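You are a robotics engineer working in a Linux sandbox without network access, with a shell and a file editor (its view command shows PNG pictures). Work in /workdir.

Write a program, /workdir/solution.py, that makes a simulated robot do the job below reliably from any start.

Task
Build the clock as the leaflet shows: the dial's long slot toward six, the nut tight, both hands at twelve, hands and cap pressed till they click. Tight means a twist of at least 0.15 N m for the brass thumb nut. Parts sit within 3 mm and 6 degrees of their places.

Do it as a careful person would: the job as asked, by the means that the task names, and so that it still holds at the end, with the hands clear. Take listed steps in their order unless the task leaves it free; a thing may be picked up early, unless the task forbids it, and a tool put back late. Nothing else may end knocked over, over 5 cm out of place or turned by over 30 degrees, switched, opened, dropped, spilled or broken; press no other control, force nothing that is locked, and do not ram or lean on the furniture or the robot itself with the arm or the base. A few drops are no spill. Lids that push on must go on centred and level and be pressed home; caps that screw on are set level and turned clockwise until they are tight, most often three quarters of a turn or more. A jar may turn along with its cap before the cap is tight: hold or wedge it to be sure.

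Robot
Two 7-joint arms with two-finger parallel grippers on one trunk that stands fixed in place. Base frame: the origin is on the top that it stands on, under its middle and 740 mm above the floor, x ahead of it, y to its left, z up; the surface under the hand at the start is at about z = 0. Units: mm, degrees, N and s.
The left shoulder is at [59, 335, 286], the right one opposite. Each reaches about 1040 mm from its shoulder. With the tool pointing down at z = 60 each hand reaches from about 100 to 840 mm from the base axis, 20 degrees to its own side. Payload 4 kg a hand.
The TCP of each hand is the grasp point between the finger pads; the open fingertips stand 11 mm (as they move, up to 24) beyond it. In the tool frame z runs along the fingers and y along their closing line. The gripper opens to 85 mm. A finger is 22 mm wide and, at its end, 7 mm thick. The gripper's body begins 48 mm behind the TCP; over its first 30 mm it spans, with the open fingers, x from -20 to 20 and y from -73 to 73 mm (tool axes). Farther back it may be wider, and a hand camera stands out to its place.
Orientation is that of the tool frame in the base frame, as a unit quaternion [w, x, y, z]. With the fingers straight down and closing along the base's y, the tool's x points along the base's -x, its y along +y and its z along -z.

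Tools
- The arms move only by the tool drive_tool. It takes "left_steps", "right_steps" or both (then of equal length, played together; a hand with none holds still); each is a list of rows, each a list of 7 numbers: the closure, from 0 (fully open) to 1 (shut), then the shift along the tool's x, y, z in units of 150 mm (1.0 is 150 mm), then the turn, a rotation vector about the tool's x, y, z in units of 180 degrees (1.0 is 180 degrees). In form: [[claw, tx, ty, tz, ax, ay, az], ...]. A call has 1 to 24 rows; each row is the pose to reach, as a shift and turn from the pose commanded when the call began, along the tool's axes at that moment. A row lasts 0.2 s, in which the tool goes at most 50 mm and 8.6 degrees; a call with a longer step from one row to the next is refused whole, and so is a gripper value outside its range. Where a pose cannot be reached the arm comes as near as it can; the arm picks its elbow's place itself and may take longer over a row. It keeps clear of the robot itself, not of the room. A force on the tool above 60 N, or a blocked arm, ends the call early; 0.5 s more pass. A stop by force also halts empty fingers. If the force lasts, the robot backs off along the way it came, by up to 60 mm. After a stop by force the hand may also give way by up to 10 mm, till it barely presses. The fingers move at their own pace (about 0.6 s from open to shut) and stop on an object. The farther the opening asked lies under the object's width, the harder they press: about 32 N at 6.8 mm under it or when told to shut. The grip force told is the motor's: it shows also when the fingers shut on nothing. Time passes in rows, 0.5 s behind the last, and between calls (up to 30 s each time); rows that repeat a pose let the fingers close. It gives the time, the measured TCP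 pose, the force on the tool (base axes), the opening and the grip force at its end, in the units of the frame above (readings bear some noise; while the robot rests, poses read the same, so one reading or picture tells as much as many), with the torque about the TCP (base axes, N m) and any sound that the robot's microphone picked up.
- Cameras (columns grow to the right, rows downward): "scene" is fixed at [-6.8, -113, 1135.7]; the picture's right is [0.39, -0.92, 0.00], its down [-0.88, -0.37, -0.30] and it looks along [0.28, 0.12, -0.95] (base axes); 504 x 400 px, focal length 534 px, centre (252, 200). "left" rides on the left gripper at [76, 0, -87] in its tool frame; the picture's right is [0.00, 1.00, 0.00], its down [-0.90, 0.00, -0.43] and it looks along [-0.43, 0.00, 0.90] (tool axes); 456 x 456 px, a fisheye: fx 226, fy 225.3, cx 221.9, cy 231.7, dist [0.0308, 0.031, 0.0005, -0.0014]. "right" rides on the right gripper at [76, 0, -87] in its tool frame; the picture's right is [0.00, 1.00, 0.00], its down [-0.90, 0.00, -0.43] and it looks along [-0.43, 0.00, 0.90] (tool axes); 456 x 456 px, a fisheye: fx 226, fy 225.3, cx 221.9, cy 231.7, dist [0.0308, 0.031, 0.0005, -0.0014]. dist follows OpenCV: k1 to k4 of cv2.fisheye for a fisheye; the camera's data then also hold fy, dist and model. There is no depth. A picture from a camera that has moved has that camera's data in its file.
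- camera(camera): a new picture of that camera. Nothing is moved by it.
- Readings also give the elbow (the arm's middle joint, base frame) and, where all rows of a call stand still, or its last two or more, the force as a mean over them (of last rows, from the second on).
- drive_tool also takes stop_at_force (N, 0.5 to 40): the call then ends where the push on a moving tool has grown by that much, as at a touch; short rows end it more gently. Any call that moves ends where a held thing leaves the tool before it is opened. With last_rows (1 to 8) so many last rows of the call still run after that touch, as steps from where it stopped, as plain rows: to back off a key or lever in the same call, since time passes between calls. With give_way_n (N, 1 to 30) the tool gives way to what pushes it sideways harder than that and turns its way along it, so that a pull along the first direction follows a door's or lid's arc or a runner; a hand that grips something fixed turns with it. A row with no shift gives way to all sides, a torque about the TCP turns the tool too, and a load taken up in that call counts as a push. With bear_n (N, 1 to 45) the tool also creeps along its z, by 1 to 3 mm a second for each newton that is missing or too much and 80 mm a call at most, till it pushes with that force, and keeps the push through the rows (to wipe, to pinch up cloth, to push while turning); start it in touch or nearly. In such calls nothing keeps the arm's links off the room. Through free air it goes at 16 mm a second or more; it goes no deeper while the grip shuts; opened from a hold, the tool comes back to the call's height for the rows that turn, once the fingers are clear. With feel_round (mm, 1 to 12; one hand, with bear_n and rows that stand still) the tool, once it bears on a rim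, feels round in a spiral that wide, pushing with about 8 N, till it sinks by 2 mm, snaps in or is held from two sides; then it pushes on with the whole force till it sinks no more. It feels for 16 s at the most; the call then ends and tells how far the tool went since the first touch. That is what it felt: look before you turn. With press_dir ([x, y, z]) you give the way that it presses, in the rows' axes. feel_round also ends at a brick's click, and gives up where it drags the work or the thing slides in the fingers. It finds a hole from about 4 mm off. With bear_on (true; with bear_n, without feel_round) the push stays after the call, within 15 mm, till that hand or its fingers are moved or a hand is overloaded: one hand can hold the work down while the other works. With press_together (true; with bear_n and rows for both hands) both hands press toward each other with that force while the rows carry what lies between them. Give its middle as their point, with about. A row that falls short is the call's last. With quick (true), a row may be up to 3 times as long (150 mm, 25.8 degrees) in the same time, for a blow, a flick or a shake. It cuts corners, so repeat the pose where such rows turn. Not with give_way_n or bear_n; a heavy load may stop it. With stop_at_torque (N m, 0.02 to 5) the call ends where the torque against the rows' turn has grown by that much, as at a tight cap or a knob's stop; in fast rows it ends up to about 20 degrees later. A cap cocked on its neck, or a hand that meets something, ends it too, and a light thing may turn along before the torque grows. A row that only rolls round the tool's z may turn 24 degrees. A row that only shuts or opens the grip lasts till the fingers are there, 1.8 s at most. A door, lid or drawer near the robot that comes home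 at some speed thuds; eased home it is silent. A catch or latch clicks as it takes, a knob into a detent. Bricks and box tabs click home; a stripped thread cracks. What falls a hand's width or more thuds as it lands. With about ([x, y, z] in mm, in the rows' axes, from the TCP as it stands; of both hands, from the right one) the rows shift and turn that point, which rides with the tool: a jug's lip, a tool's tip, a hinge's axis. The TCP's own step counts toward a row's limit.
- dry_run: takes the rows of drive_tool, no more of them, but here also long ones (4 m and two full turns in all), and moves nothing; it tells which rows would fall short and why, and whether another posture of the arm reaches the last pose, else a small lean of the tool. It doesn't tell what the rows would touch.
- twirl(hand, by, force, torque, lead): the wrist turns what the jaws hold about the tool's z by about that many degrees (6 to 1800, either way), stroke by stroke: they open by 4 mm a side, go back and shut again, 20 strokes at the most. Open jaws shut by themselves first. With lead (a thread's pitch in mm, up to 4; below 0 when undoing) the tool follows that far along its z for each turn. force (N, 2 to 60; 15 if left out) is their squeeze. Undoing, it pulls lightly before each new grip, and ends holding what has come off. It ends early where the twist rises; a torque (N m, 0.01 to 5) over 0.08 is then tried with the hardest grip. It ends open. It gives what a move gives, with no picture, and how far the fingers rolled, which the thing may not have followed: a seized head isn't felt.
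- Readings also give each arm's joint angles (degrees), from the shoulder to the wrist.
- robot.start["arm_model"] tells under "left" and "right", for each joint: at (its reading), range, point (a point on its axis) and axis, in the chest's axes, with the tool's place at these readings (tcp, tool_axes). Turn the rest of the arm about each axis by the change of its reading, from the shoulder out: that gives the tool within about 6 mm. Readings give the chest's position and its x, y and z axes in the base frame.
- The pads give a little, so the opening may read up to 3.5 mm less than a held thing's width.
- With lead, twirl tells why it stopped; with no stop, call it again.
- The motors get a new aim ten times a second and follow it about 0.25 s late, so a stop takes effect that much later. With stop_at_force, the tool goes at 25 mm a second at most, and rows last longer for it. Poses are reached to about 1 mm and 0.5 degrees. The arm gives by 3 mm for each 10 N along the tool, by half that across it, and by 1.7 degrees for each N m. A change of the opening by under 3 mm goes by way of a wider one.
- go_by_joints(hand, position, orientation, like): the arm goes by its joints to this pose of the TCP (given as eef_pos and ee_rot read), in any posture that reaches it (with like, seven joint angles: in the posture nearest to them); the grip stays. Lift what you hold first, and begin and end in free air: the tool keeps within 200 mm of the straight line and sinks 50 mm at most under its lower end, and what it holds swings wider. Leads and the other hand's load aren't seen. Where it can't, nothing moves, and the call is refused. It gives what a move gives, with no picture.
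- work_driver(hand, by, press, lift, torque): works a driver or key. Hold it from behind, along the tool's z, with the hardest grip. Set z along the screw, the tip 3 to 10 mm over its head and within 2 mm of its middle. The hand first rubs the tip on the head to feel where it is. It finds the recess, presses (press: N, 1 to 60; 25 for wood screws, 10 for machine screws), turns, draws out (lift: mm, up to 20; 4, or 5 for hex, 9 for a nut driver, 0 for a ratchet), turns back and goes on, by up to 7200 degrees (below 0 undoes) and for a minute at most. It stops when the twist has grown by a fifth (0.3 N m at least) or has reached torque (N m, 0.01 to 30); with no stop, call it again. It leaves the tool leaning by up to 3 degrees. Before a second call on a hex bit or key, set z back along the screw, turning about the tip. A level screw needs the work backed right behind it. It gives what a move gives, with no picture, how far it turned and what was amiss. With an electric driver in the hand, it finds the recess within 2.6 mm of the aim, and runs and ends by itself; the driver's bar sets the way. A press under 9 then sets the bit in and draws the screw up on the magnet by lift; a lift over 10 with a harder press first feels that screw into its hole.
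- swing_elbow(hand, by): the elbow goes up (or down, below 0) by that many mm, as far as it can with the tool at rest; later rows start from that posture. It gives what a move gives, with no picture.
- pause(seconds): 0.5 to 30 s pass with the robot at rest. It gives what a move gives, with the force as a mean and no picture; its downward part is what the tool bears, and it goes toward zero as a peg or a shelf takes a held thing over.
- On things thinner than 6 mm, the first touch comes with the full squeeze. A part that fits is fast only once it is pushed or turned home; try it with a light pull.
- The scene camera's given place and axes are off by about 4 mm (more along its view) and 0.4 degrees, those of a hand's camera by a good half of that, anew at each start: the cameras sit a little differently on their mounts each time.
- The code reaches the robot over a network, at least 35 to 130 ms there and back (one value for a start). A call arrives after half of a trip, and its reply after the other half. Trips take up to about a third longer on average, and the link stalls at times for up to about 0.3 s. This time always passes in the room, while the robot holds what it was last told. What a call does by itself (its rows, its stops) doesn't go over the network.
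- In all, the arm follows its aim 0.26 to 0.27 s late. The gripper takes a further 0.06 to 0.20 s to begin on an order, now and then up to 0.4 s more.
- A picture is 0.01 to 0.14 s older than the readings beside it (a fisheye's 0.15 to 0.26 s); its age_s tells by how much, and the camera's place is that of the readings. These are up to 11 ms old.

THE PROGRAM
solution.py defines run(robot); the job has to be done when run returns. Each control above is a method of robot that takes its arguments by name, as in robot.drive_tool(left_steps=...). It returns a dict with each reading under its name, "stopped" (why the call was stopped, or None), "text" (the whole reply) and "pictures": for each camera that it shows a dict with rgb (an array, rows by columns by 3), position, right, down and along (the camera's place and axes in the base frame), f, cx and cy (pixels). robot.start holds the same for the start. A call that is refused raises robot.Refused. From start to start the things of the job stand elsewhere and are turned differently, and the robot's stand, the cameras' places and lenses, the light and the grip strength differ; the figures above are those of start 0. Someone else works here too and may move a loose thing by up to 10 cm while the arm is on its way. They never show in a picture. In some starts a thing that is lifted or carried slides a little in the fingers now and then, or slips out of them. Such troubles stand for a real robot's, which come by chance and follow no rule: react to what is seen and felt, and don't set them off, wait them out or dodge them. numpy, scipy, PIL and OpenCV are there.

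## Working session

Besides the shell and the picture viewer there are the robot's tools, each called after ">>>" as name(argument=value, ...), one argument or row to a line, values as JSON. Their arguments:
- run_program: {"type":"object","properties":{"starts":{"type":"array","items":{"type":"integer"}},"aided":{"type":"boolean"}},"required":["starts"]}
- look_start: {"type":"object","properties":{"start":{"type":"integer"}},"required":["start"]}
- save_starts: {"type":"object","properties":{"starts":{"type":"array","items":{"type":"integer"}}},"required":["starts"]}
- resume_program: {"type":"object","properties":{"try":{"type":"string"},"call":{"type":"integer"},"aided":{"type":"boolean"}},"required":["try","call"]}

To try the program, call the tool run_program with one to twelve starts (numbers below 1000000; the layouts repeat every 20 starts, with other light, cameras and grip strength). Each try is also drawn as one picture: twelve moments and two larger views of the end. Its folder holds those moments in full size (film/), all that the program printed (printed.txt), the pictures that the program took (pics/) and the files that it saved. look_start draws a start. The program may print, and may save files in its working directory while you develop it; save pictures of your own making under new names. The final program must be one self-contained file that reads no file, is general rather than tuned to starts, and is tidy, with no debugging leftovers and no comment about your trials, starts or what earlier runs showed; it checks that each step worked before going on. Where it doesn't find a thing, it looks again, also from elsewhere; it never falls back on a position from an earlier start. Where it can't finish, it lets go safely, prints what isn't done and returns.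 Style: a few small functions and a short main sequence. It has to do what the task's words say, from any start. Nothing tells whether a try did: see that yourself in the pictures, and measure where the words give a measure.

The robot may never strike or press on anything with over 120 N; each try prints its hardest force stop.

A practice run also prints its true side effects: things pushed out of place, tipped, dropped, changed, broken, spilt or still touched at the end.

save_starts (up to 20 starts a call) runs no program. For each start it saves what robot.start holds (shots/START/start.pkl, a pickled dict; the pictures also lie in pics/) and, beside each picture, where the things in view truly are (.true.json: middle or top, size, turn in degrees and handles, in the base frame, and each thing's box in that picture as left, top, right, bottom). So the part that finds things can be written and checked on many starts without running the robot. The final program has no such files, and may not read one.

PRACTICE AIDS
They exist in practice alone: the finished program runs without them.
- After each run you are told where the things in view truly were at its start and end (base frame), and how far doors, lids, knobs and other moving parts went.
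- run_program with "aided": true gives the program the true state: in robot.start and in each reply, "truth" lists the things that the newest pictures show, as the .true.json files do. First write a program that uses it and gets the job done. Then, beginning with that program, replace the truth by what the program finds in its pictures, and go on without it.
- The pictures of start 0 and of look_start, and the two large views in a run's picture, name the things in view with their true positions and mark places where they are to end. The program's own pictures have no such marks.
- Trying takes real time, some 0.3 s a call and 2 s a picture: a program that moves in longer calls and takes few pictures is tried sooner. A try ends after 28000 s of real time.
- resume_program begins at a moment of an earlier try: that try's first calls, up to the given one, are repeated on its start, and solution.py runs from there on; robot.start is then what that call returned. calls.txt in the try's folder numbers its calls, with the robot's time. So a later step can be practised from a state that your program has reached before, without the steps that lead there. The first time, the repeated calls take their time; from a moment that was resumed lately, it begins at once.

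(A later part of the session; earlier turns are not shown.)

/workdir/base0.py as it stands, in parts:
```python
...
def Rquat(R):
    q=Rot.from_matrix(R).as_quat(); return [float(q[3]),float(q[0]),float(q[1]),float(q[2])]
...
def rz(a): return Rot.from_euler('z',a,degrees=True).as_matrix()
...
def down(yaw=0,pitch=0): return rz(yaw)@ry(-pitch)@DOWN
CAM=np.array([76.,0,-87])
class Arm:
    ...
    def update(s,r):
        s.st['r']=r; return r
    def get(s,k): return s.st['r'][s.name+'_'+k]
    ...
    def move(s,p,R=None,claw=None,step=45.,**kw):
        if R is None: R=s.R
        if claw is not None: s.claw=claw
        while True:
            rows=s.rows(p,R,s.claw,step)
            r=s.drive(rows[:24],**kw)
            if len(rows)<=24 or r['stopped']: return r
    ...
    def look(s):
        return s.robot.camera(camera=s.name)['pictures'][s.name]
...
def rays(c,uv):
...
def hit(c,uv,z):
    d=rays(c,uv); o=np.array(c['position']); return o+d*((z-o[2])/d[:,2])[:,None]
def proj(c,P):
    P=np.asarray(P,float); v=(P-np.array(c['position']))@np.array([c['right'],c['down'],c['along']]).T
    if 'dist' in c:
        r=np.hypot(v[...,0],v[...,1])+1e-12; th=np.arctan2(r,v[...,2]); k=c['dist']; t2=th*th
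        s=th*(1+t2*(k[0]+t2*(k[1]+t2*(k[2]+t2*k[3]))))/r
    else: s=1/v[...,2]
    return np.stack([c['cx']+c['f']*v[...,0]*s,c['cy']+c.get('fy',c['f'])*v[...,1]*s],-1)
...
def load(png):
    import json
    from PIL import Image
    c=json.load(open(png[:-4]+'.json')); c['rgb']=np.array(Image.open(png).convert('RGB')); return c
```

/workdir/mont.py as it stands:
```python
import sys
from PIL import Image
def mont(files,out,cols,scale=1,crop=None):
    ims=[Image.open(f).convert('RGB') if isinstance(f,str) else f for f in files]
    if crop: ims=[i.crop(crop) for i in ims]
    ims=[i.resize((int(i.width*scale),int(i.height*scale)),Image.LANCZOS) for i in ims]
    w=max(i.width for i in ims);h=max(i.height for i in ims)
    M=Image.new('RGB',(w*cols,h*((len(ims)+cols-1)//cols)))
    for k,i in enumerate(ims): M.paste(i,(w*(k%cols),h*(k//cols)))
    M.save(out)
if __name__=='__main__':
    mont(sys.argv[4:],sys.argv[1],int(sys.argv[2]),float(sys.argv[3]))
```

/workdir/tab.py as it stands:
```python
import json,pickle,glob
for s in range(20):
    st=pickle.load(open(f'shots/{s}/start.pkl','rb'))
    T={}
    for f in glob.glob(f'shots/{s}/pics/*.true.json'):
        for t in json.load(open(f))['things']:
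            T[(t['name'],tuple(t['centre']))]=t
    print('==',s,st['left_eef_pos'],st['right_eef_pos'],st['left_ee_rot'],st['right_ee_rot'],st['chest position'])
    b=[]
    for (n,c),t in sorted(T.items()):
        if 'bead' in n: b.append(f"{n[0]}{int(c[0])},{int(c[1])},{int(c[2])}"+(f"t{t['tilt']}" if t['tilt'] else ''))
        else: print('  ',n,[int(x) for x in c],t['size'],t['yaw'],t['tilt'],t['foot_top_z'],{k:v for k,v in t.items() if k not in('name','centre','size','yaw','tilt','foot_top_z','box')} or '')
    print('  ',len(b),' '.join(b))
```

View /workdir/v/a.png

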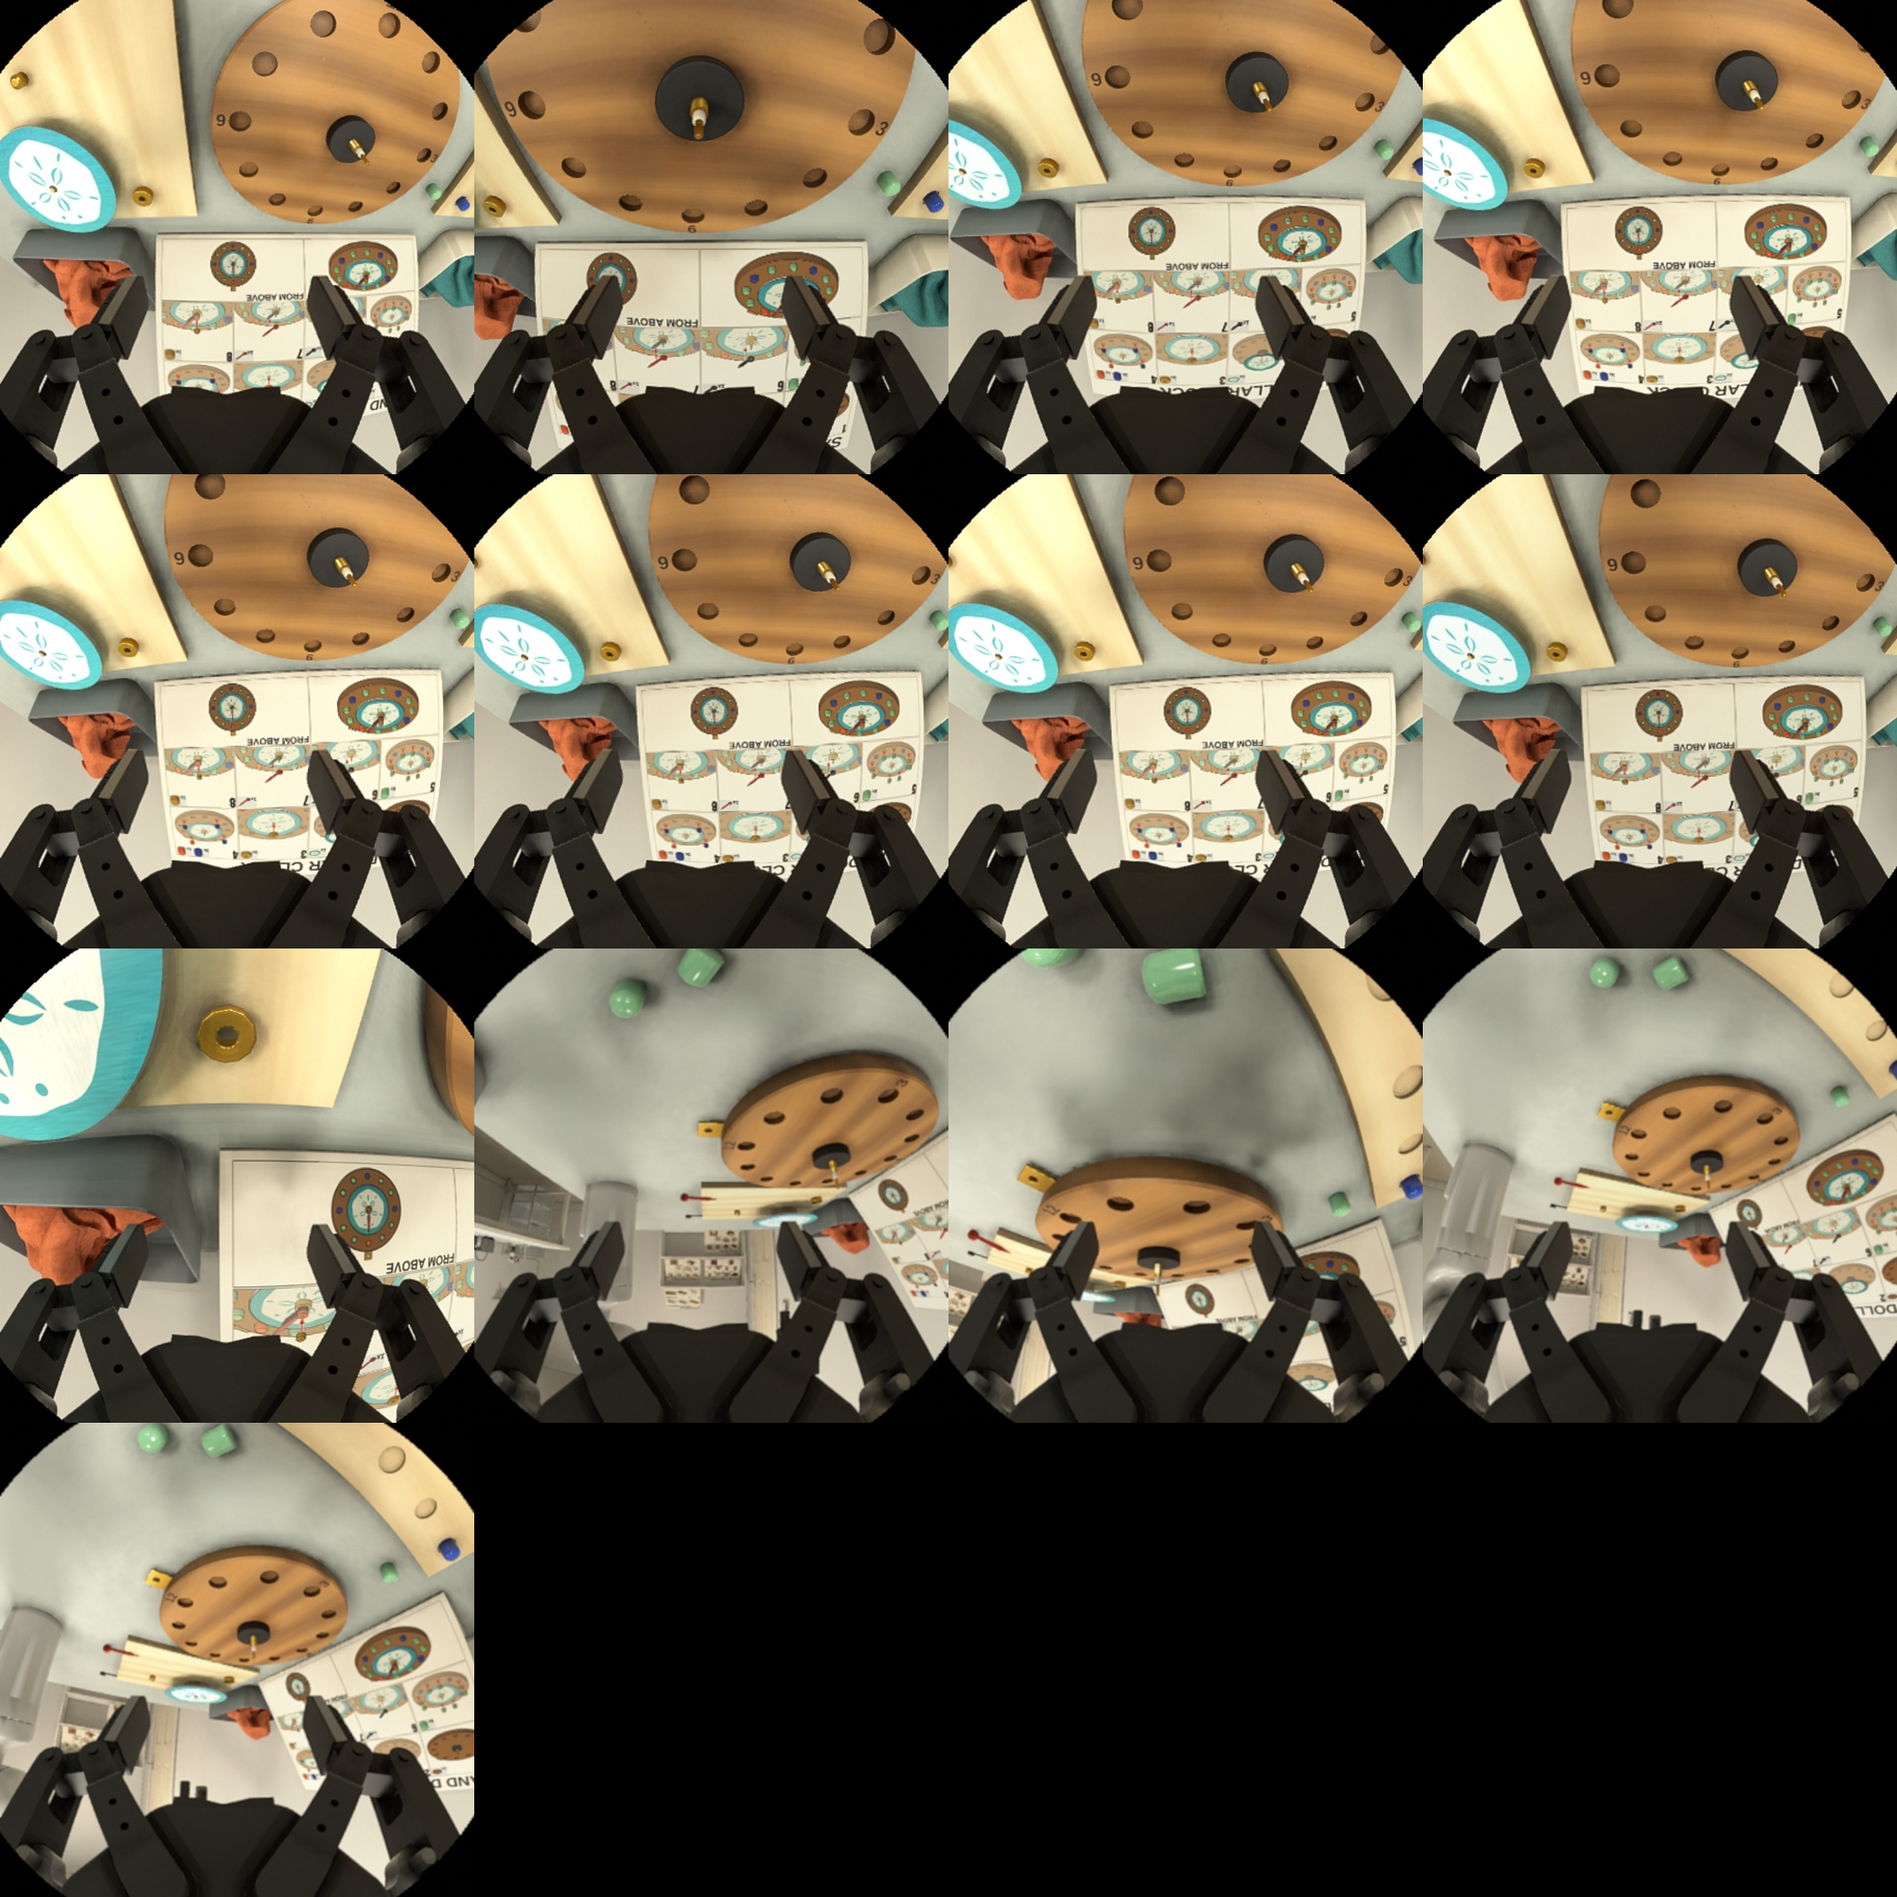

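```bash
cd /workdir; cat > kin0.py <<'E'
class Kin:
    def __init__(s,start,name):
        m=start['arm_model'][name]; C=np.array(start['chest axes']).T; o=np.array(start['chest position'])
        s.at=np.array(m['at']); s.lo,s.hi=np.array(m['range']).T
        s.pt=np.array(m['point'])@C.T+o; s.ax=np.array(m['axis'])@C.T; s.ax/=np.linalg.norm(s.ax,axis=1)[:,None]
        s.tcp=C@np.array(m['tcp'])+o; s.R0=C@np.array(m['tool_axes']).T
    def fk(s,q):
        q=np.atleast_2d(q); n=len(q); R=np.tile(np.eye(3),(n,1,1)); t=np.zeros((n,3)); P=[];A=[]
        for j in range(7):
            P.append(R@s.pt[j]+t); A.append(R@s.ax[j])
            Q=Rot.from_rotvec(np.radians(q[:,j]-s.at[j])[:,None]*s.ax[j]).as_matrix()
            t=t+np.einsum('nij,nj->ni',R,s.pt[j]-Q@s.pt[j]); R=R@Q
        return R@s.tcp+t,R@s.R0,np.stack(P,1),np.stack(A,1)
    def ik(s,p,R,seeds,it=40):
        q=np.array(seeds,float)
        for _ in range(it):
            t,Q,P,A=s.fk(q)
            e=np.hstack([(p-t)/300,Rot.from_matrix(R@Q.transpose(0,2,1)).as_rotvec()])
            J=np.concatenate([np.cross(A,t[:,None]-P)/300,A],2).transpose(0,2,1)
            dq=np.einsum('nij,ni->nj',J,np.linalg.solve(J@J.transpose(0,2,1)+1e-3*np.eye(6),e[...,None])[...,0])
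            dq*=np.minimum(1,.6/np.abs(dq).max(1,keepdims=True).clip(1e-9))
            q=(q+np.degrees(dq)+180)%360-180
        ok=(np.linalg.norm(e,axis=1)<.003)
        return q[ok],P[ok]
    def best(s,p,R,q0,n=200):
        rng=np.random.default_rng(0)
        q,P=s.ik(p,R,np.vstack([q0+rng.normal(0,15,(n//4,7)),rng.uniform(s.lo,s.hi,(n,7))]))
        if not len(q): return None
        mar=np.minimum(q-s.lo,s.hi-q).min(1)
        c=-np.minimum(mar,20)*10-P[:,3,2]*.3+np.abs(q-q0).sum(1)*.1+1000*(mar<2)
        i=c.argmin()
        return q[i] if mar[i]>=2 else None
E
cat base0.py kin0.py > lib0.py; python3 - <<'E'
from lib0 import *
import time
st=pickle.load(open('shots/17/start.pkl','rb'))
np.set_printoptions(precision=1,suppress=True)
for n in ('left','right'):
    K=Kin(st,n)
    t,R,P,A=K.fk(np.zeros(7)); print(n,t,'\n',R[0],'\n',P[0],'\n',A[0].round(2))
    q0=np.array(st[n+'_joint angles'])
for s in range(20):
    st=pickle.load(open(f'shots/{s}/start.pkl','rb')); print(s,st['left_joint angles'],st['right_joint angles'])
c=load('shots/3/pics/000_scene.png'); print(hit(c,np.array([[268,378],[318,378],[292,400]])/1.2,20), hit(c,np.array([[288,330]])/1.2,80))
E
```

```text
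left [[  59.9  328.8 1330.5]] 
 [[-1.  0.  0.]
 [-0. -1.  0.]
 [ 0.  0.  1.]] 
 [[  59.8  330.1  157.6]
 [  59.8  335.5  285.9]
 [  59.7  341.8  496.3]
 [  59.8  335.5  706.7]
 [  59.8  329.1  915.1]
 [  59.8  329.  1021. ]
 [  59.8  328.8 1188.4]] 
 [[ 0.  0. -1.]
 [-0.  1.  0.]
 [ 0. -0.  1.]
 [-0.  1. -0.]
 [ 0. -0.  1.]
 [-0.  1. -0.]
 [ 0.  0.  1.]]
right [[  60.1 -328.7 1330.6]] 
 [[-1.  0.  0.]
 [-0. -1.  0.]
 [ 0.  0.  1.]] 
 [[  60.  -329.9  157.6]
 [  60.1 -335.3  285.9]
 [  60.1 -341.7  496.3]
 [  60.  -335.3  706.7]
 [  60.1 -329.   915.1]
 [  60.  -328.7 1021.1]
 [  60.1 -328.6 1188.6]] 
 [[ 0.  0.  1.]
 [-0.  1.  0.]
 [-0.  0. -1.]
 [-0.  1. -0.]
 [-0. -0. -1.]
 [-0.  1. -0.]
 [-0. -0. -1.]]
0 [-12.6, 21.1, -30.4, 93.2, 11.4, 68.7, 159.7] [9.5, 21.6, -30.0, 79.9, 10.7, 81.3, 140.6]
1 [-4.2, 14.8, -33.1, 94.1, 8.4, 73.6, 149.6] [-22.8, 32.3, -62.9, 81.2, 28.6, 83.5, 140.5]
2 [-17.2, 27.4, -49.3, 82.2, 20.8, 79.8, 147.4] [-23.6, 28.0, -56.5, 83.8, 23.4, 80.6, 146.4]
3 [24.9, 12.4, -17.6, 86.9, 3.8, 81.2, 137.4] [-28.7, 32.0, -61.5, 92.7, 29.2, 73.0, 142.0]
4 [-37.5, 28.0, -67.9, 90.0, 26.3, 79.8, 147.3] [22.7, 24.9, -17.0, 78.9, 7.3, 77.3, 140.1]
5 [58.2, 25.1, 84.0, 103.0, -25.8, 75.6, -147.9] [34.8, 16.2, -8.9, 88.8, 2.6, 75.2, 135.9]
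6 [-3.9, 20.8, -37.9, 97.3, 13.7, 66.7, 142.2] [-20.4, 33.2, -58.3, 85.8, 28.6, 77.0, 139.9]
7 [52.1, 23.5, 4.8, 69.4, -1.9, 87.3, 132.5] [-28.6, 24.1, 14.2, 85.4, -6.1, 71.2, -136.5]
8 [-7.3, 33.9, -46.4, 80.6, 24.6, 75.9, 139.9] [-32.9, 22.4, -69.9, 98.9, 21.8, 74.2, 138.2]
9 [5.7, 20.6, -31.1, 87.2, 10.8, 75.1, 142.1] [-26.6, 30.3, -61.6, 86.2, 26.9, 79.5, 143.4]
10 [10.8, 9.6, 32.9, 92.4, -5.3, 79.5, -157.3] [37.6, 18.0, -7.5, 87.3, 2.4, 74.8, 134.7]
11 [-46.8, 36.6, -83.8, 95.7, 36.9, 81.7, 138.3] [29.4, 13.3, -13.4, 84.6, 3.1, 82.5, 137.1]
12 [-52.0, 38.3, -92.3, 94.1, 38.3, 88.2, 137.6] [10.2, 25.5, -29.8, 89.3, 13.2, 68.8, 137.5]
13 [5.6, 23.7, -34.2, 88.2, 13.7, 72.4, 138.2] [119.4, -44.6, 79.0, 104.7, 43.7, 87.0, 132.6]
14 [43.6, 27.3, 67.5, 90.6, -25.5, 79.4, -153.6] [1.3, 20.8, -36.1, 88.4, 12.5, 74.9, 141.1]
15 [36.8, 26.2, -16.9, 85.4, 7.9, 69.5, 125.2] [23.3, 20.1, 57.0, 101.9, -18.2, 67.9, -140.9]
16 [-34.9, 19.8, -70.8, 94.9, 19.1, 78.9, 141.4] [2.4, 21.7, -36.4, 86.8, 13.1, 75.8, 139.9]
17 [11.8, 24.6, -27.2, 89.0, 11.8, 69.3, 139.0] [119.7, -40.2, 78.2, 97.2, 39.3, 92.0, 136.7]
18 [-12.6, 11.6, -39.2, 89.9, 7.4, 81.1, 152.8] [18.5, 22.4, -21.0, 73.6, 7.9, 85.4, 141.3]
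19 [-34.7, 26.9, -83.1, 87.7, 26.7, 89.0, 131.8] [-22.4, 33.1, -61.3, 84.8, 29.2, 79.3, 139.7]
[[ 12.7  37.4  20. ]
 [  5.6 -48.9  20. ]
 [-27.5  -1.2  20. ]] [[84.5 -4.1 80. ]]
```

```bash
cd /workdir; cat >> kin0.py <<'E'
def goj(A,p,R,verbose=False):
    K=Kin(A.robot.start,A.name); q=K.best(np.array(p,float),R,np.array(A.get('joint angles')))
    if q is None: print('no ik',np.round(p)); return False
    try: r=A.update(A.robot.go_by_joints(hand=A.name,position=[float(x) for x in p],orientation=Rquat(R),like=[float(x) for x in q]))
    except A.robot.Refused as e: print('refused',np.round(p),np.round(q),e); return False
    if verbose: print(r['text'])
    print('goj',np.round(p),np.round(A.p-p,1),np.round(q),np.round(A.get('joint angles')),r['time'],r['stopped'])
    return True
def view(A,t,yaw,pitch,ang,dist,verbose=False):
    R=down(yaw,pitch)
    d=rz(yaw)@np.array([np.sin(np.radians(ang)),0,-np.cos(np.radians(ang))])
    p=np.array(t)-d*dist-R@CAM
    A.move([A.p[0],A.p[1],170],A.R)
    if goj(A,[p[0],p[1],170],R,verbose):
        r=A.move(p,R); A.look()
        if np.linalg.norm(A.p-p)>3 or verbose: print(t,np.round(p),np.round(A.p),r['text'][-600:])
E
cat base0.py kin0.py > lib0.py; cp lib0.py solution.py; cat >> solution.py <<'E'
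def run(robot):
    st={}; L=Arm(robot,'left',st); Rr=Arm(robot,'right',st)
    L.move([350,300,250],down())
    view(L,[360,-146,45],-60,60,70,125,True)
    L.move([L.p[0],L.p[1],200]); goj(L,[350,300,250],down())
    view(Rr,[413,-445,30],-120,40,72,210)
    view(Rr,[300,-445,18],-150,40,30,90)
    view(Rr,[200,-539,3],-150,40,30,90)
    view(Rr,[200,-539,3],90,40,30,90)
    view(Rr,[219,-344,14],120,40,25,100)
    view(Rr,[219,-344,14],-60,25,5,110)
    view(Rr,[453,-354,16],120,40,40,110)
    Rr.move([Rr.p[0],Rr.p[1],200]); goj(Rr,[400,-400,250],down())
    view(L,[227,24,9],-115,35,15,80)
    view(L,[187,8,9],-90,50,55,100)
    view(L,[445,89,19],-30,50,55,100)
    view(L,[360+105,-146,20],-60,40,30,90)
E
```

```text
(no output)
```

>>> run_program(
  starts=[17],
)

```text
start 17: the program ran to its end; ended at 85 s after 47 calls; force stops 0; side effects: none; picture: runs/005_start17/film.png
truly, at the start (base frame, mm): oak clock back middle [360.0, -146.0, 33.0], turned 86.0 degrees; orange glass bead middle [193.0, 198.0, 10.0], turned 161.0 degrees; green glass bead middle [437.0, 22.0, 10.0], turned 179.0 degrees; green glass bead middle [300.0, 360.0, 10.0], turned -148.0 degrees; blue glass bead middle [445.0, 89.0, 19.0], turned -90.0 degrees; green glass bead middle [227.0, 24.0, 9.0], turned -26.0 degrees; green glass bead middle [246.0, 353.0, 10.0], turned -173.0 degrees; blue glass bead middle [431.0, 285.0, 10.0], turned 77.0 degrees; green glass bead middle [229.0, 209.0, 10.0], turned -12.0 degrees; green glass bead middle [311.0, 290.0, 10.0], turned -57.0 degrees; blue glass bead middle [79.0, 216.0, 10.0], turned -139.0 degrees; green glass bead middle [188.0, 147.0, 10.0], turned -158.0 degrees; green glass bead middle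 [187.0, 8.0, 10.0], turned -81.0 degrees; sand dollar dial middle [413.0, -445.0, 38.0], turned -90.0 degrees; brass thumb nut middle [453.0, -354.0, 17.0], turned -155.0 degrees; short hour hand middle [207.0, -539.0, 3.0], turned -92.0 degrees
truly, at the end (base frame, mm): oak clock back middle [264.0, -157.0, 33.0], turned 87.0 degrees; orange glass bead middle [193.0, 198.0, 10.0], turned 161.0 degrees; green glass bead middle [437.0, 22.0, 10.0], turned 179.0 degrees; green glass bead middle [300.0, 360.0, 10.0], turned -148.0 degrees; blue glass bead middle [445.0, 89.0, 19.0], turned -90.0 degrees; green glass bead middle [227.0, 24.0, 9.0], turned -26.0 degrees; green glass bead middle [246.0, 353.0, 10.0], turned -173.0 degrees; blue glass bead middle [431.0, 285.0, 10.0], turned 77.0 degrees; green glass bead middle [229.0, 209.0, 10.0], turned -12.0 degrees; green glass bead middle [311.0, 290.0, 10.0], turned -57.0 degrees; blue glass bead middle [79.0, 216.0, 10.0], turned -139.0 degrees; green glass bead middle [188.0, 147.0, 10.0], turned -158.0 degrees; green glass bead middle [187.0, 8.0, 10.0], turned -81.0 degrees; sand dollar dial middle [413.0, -445.0, 38.0], turned -90.0 degrees; brass thumb nut middle [453.0, -354.0, 17.0], turned -155.0 degrees; short hour hand middle [207.0, -539.0, 3.0], turned -92.0 degrees
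orce: [-0.2, -0.4, -0.2]
right_ft_torque: [-0.02, 0.02, 0.01]
right_gripper_width: 85.1
right_finger_force: 0.1
right_joint angles: [119.7, -40.2, 78.2, 97.2, 39.3, 92.0, 136.7]
right_elbow: [199.6, -558.7, 610.9]
chest position: [-0.1, 0.1, 285.9]
chest axes: [[1.0, 0.0, 0.0], [0.0, 1.0, 0.0], [0.0, 0.0, 1.0]]
goj [ 358. -142.  170.] [-0.4 -0.3 -0.2] [ 72.  35.  23. 136.  15. -52. 162.] [ 73.  35.  23. 136.  15. -52. 163.] 8.5 None
[360, -146, 45] [ 358. -142.  110.] [ 359. -143.  110.] pper_width: 85.1
left_finger_force: 0.1
left_joint angles: [73.9, 48.1, 25.4, 136.6, 13.8, -64.7, 159.6]
left_elbow: [151.5, 27.2, 563.0]
right_eef_pos: [426.6, -337.2, 317.0]
right_ee_rot: [0.001, 0.0, 1.0, 0.0]
right_contact_force: [-0.5, -0.5, 0.4]
right_ft_torque: [0.0, 0.0, -0.03]
right_gripper_width: 85.1
right_finger_force: 0.1
right_joint angles: [119.7, -40.2, 78.2, 97.2, 39.3, 92.0, 136.7]
right_elbow: [201.1, -555.1, 611.6]
left joints allow a turn about the tool's z of: [60.0, -360.0]
chest position: [-0.1, 0.1, 285.9]
chest axes: [[1.0, 0.0, 0.0], [0.0, 1.0, 0.0], [0.0, 0.0, 1.0]]
goj [350 300 250] [ 0.2 -0.3  0. ] [105. -18.  84. 118.  20.  66. 150.] [106. -20.  84. 118.  21.  66. 148.] 17.6 None
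goj [ 456. -371.  170.] [-0.3 -0.  -0.4] [26. 41. 18. 90. 19. 78. 42.] [25. 40. 17. 90. 20. 78. 42.] 24.6 None
goj [ 240. -480.  170.] [-0.7 -0.3 -0.3] [  4.  25.  16. 121.  21.  67.  29.] [  3.  25.  15. 121.  21.  67.  28.] 29.3 None
goj [ 140. -574.  170.] [ 0.3  0.4 -0.2] [-42.  20. -15. 131.  44.  63.  24.] [-42.  20. -16. 131.  44.  63.  24.] 34.5 None
goj [ 200. -470.  170.] [ 0.2 -0.1  0. ] [-67.  26.   1. 119. -15.  74. -13.] [-66.  26.   2. 119. -15.  74. -12.] 40.9 None
goj [ 183. -282.  170.] [ 0.3  0.2 -0.2] [-57.  20. -34. 137. -15.  60. -27.] [-58.  20. -35. 137. -14.  59. -28.] 46.1 None
no ik [ 267. -427.  170.]
goj [ 431. -316.  170.] [ 0.   0.6 -0.8] [-27.  40. -14.  93. -19.  79. -37.] [-27.  39. -13.  93. -20.  79. -36.] 52.1 None
goj [ 400 -400  250] [-0.3 -0.2 -0.5] [  42.   15.   67.  109.  -15.   66. -149.] [  41.   15.   66.  109.  -15.   66. -149.] 61.0 None
goj [188. -59. 170.] [0.1 0.4 0. ] [ 38.  19. -13. 128. 121. -32. 117.] [ 36.  19. -15. 128. 121. -32. 116.] 68.3 None
no ik [187. -26. 170.]
goj [474.  72. 170.] [ 0.1 -0.3 -0.6] [ 13.  26. -27. 140. 159.  37.  22.] [ 11.  27. -29. 140. 157.  38.  24.] 77.9 None
goj [ 500. -206.  170.] [-0.4 -0.3  0. ] [ 43.  39.  -6.  93. 152. -11.  39.] [ 43.  39.  -6.  93. 154. -11.  38.] 83.7 None
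```

```bash
cd /workdir; d=$(ls -d runs/* | tail -1); python3 - <<E
from mont import mont
import glob
mont(sorted(glob.glob('$d/pics/*.png'))[3:],'v/a.png',4,1.3,(60,0,400,260))
E
```

```text
(no output)
```

View /workdir/v/a.png

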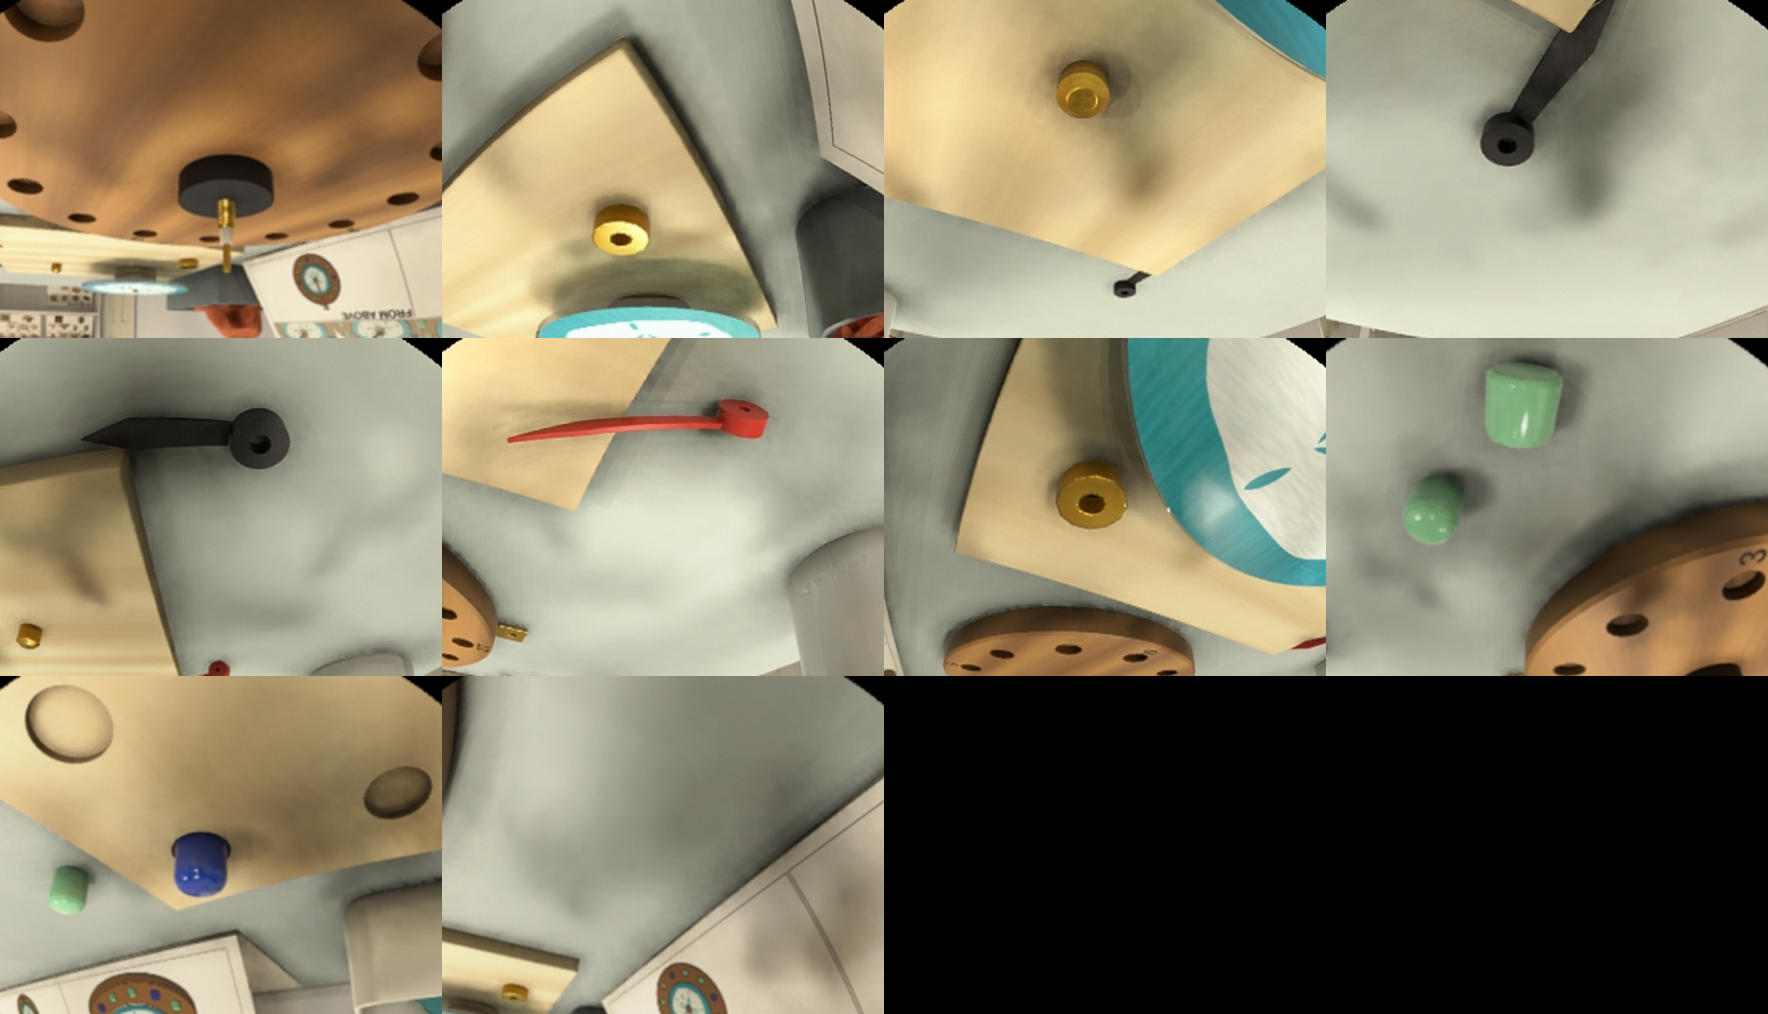

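```bash
cd /workdir; cat > dv.py <<'E'
from lib0 import *
from PIL import Image, ImageDraw
from mont import mont
import glob
np.set_printoptions(precision=2,suppress=True,linewidth=160)
def pics(run): return sorted(glob.glob(f'runs/{run}*/pics/*.png'))[3:]
def zoom(c,uv,dist,half=20,res=.1,grid=True):
    """pinhole view centred on pixel uv, scaled in mm at given distance, world-up upward"""
    d=rays(c,uv)[0]; r=np.cross(d,[0,0,1.]); r/=np.linalg.norm(r); u=np.cross(r,d)
    g=np.arange(-half,half,res); U,V=np.meshgrid(g,-g)
    P=np.array(c['position'])+d*dist+U[...,None]*r+V[...,None]*u
    m=proj(c,P).astype(np.float32)
    im=Image.fromarray(cv2.remap(c['rgb'],m[...,0],m[...,1],cv2.INTER_CUBIC))
    if grid:
        D=ImageDraw.Draw(im)
        for k in range(-int(half),int(half)):
            x=(k+half)/res; l=10 if k%5==0 else 4
            D.line([x,0,x,l],fill='cyan'); D.line([0,x,l,x],fill='cyan')
    return im,np.degrees(np.arcsin(-d[2]))
def zoomz(c,uv,z,**k):
    p=hit(c,uv,z)[0]; im,el=zoom(c,uv,np.linalg.norm(p-c['position']),**k); print(p,'elev',round(el,1),'dist',np.linalg.norm(p-c['position']).round(1)); return im
E
python3 - <<'E'
from dv import *
f=pics('005'); C=[load(x) for x in f]
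def px(x,y): return [(x%442)/1.3+60,(y%338)/1.3]
ims=[zoom(C[0],px(226,222),125,half=30,res=.12)[0],zoomz(C[2],px(1083,90),17,half=15,res=.06),zoomz(C[3],px(1508,138),3,half=15,res=.06),zoomz(C[4],px(235,438),3,half=25,res=.1),
zoomz(C[5],px(720,420),9,half=25,res=.1),zoomz(C[6],px(1092,496),17,half=20,res=.08),zoomz(C[7],px(1522,405),9,half=15,res=.06),zoomz(C[8],px(200,865),19,half=15,res=.06)]
print(zoom(C[0],px(226,222),125)[1])
mont(ims,'v/a.png',4,.95)
E
```

```text
[ 304.96 -439.62   17.  ] elev 64.5 dist 89.5
[ 188.94 -535.98    3.  ] elev 55.7 dist 94.7
[ 194.3  -543.13    3.  ] elev 62.7 dist 88.9
[ 200.32 -356.65    9.  ] elev 64.1 dist 105.5
[ 457.36 -358.1    17.  ] elev 52.2 dist 105.3
[225.24  24.61   9.  ] elev 73.8 dist 81.7
[441.84  87.66  19.  ] elev 36.4 dist 99.3
20.019512884661467
```

View /workdir/v/a.png

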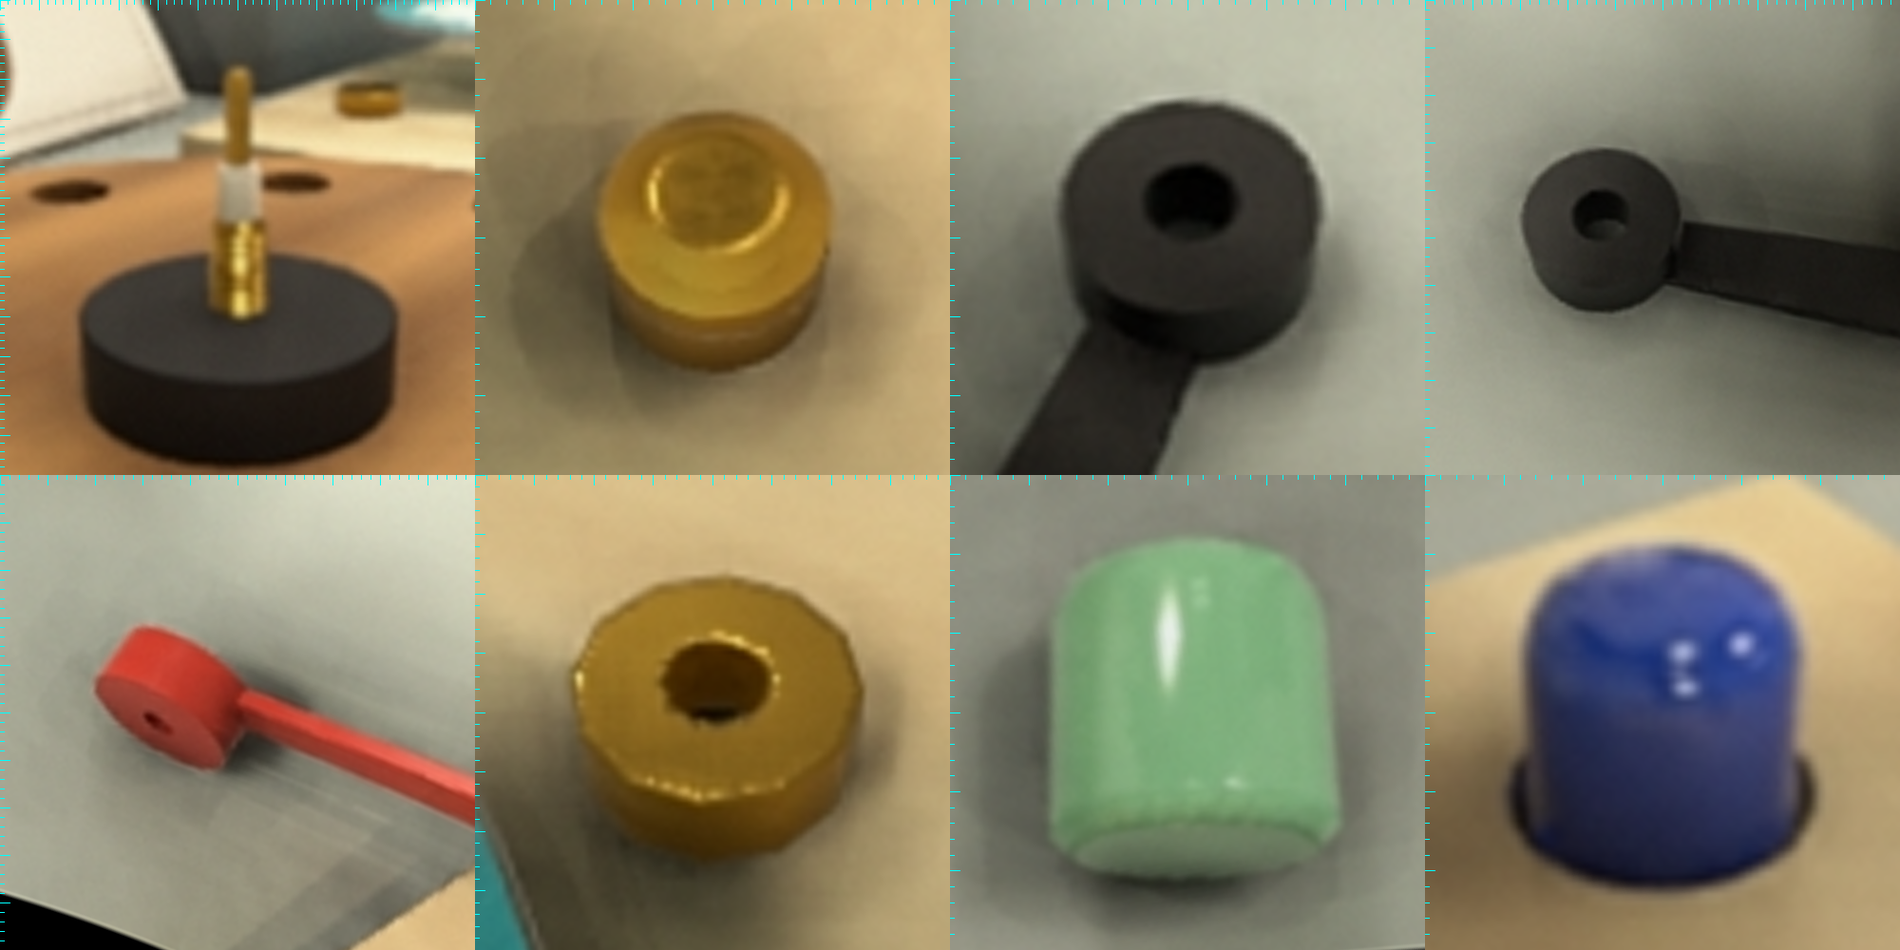

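```bash
cd /workdir
cp lib0.py solution.py; cat >> solution.py <<'E'
def camgo(A,c,yaw,pitch):
    R=down(yaw,pitch); p=np.array(c,float)-R@CAM
    K=Kin(A.robot.start,A.name); q=K.best(p,R,np.array(A.get('joint angles')),80)
    if q is None: print('no ik',c); return
    try: A.update(A.robot.go_by_joints(hand=A.name,position=[float(x) for x in p],orientation=Rquat(R),like=[float(x) for x in q]))
    except A.robot.Refused as e: print('refused',c,e); return
    return A.look()
def run(robot):
    st={}; L=Arm(robot,'left',st); Rr=Arm(robot,'right',st)
    T={t['name']:np.array(t['centre']) for t in robot.start['truth']}
    d=T['sand dollar dial']; b=T['oak clock back']
    camgo(L,[330,330,340],-30,-5)
    camgo(Rr,[330,-430,340],30,-5)
    camgo(L,[300,90,330],-30,-15)
    camgo(L,[330,450,340],-30,-5)
    camgo(Rr,[280,-150,330],30,-15)
    for x,y in ((0,130),(0,-20),(-130,-110),(-200,-110),(-130,100)):
        camgo(Rr,[d[0]+x+20,d[1]+y,220],30 if y>-50 else 60,-10)
E
```

```text
(no output)
```

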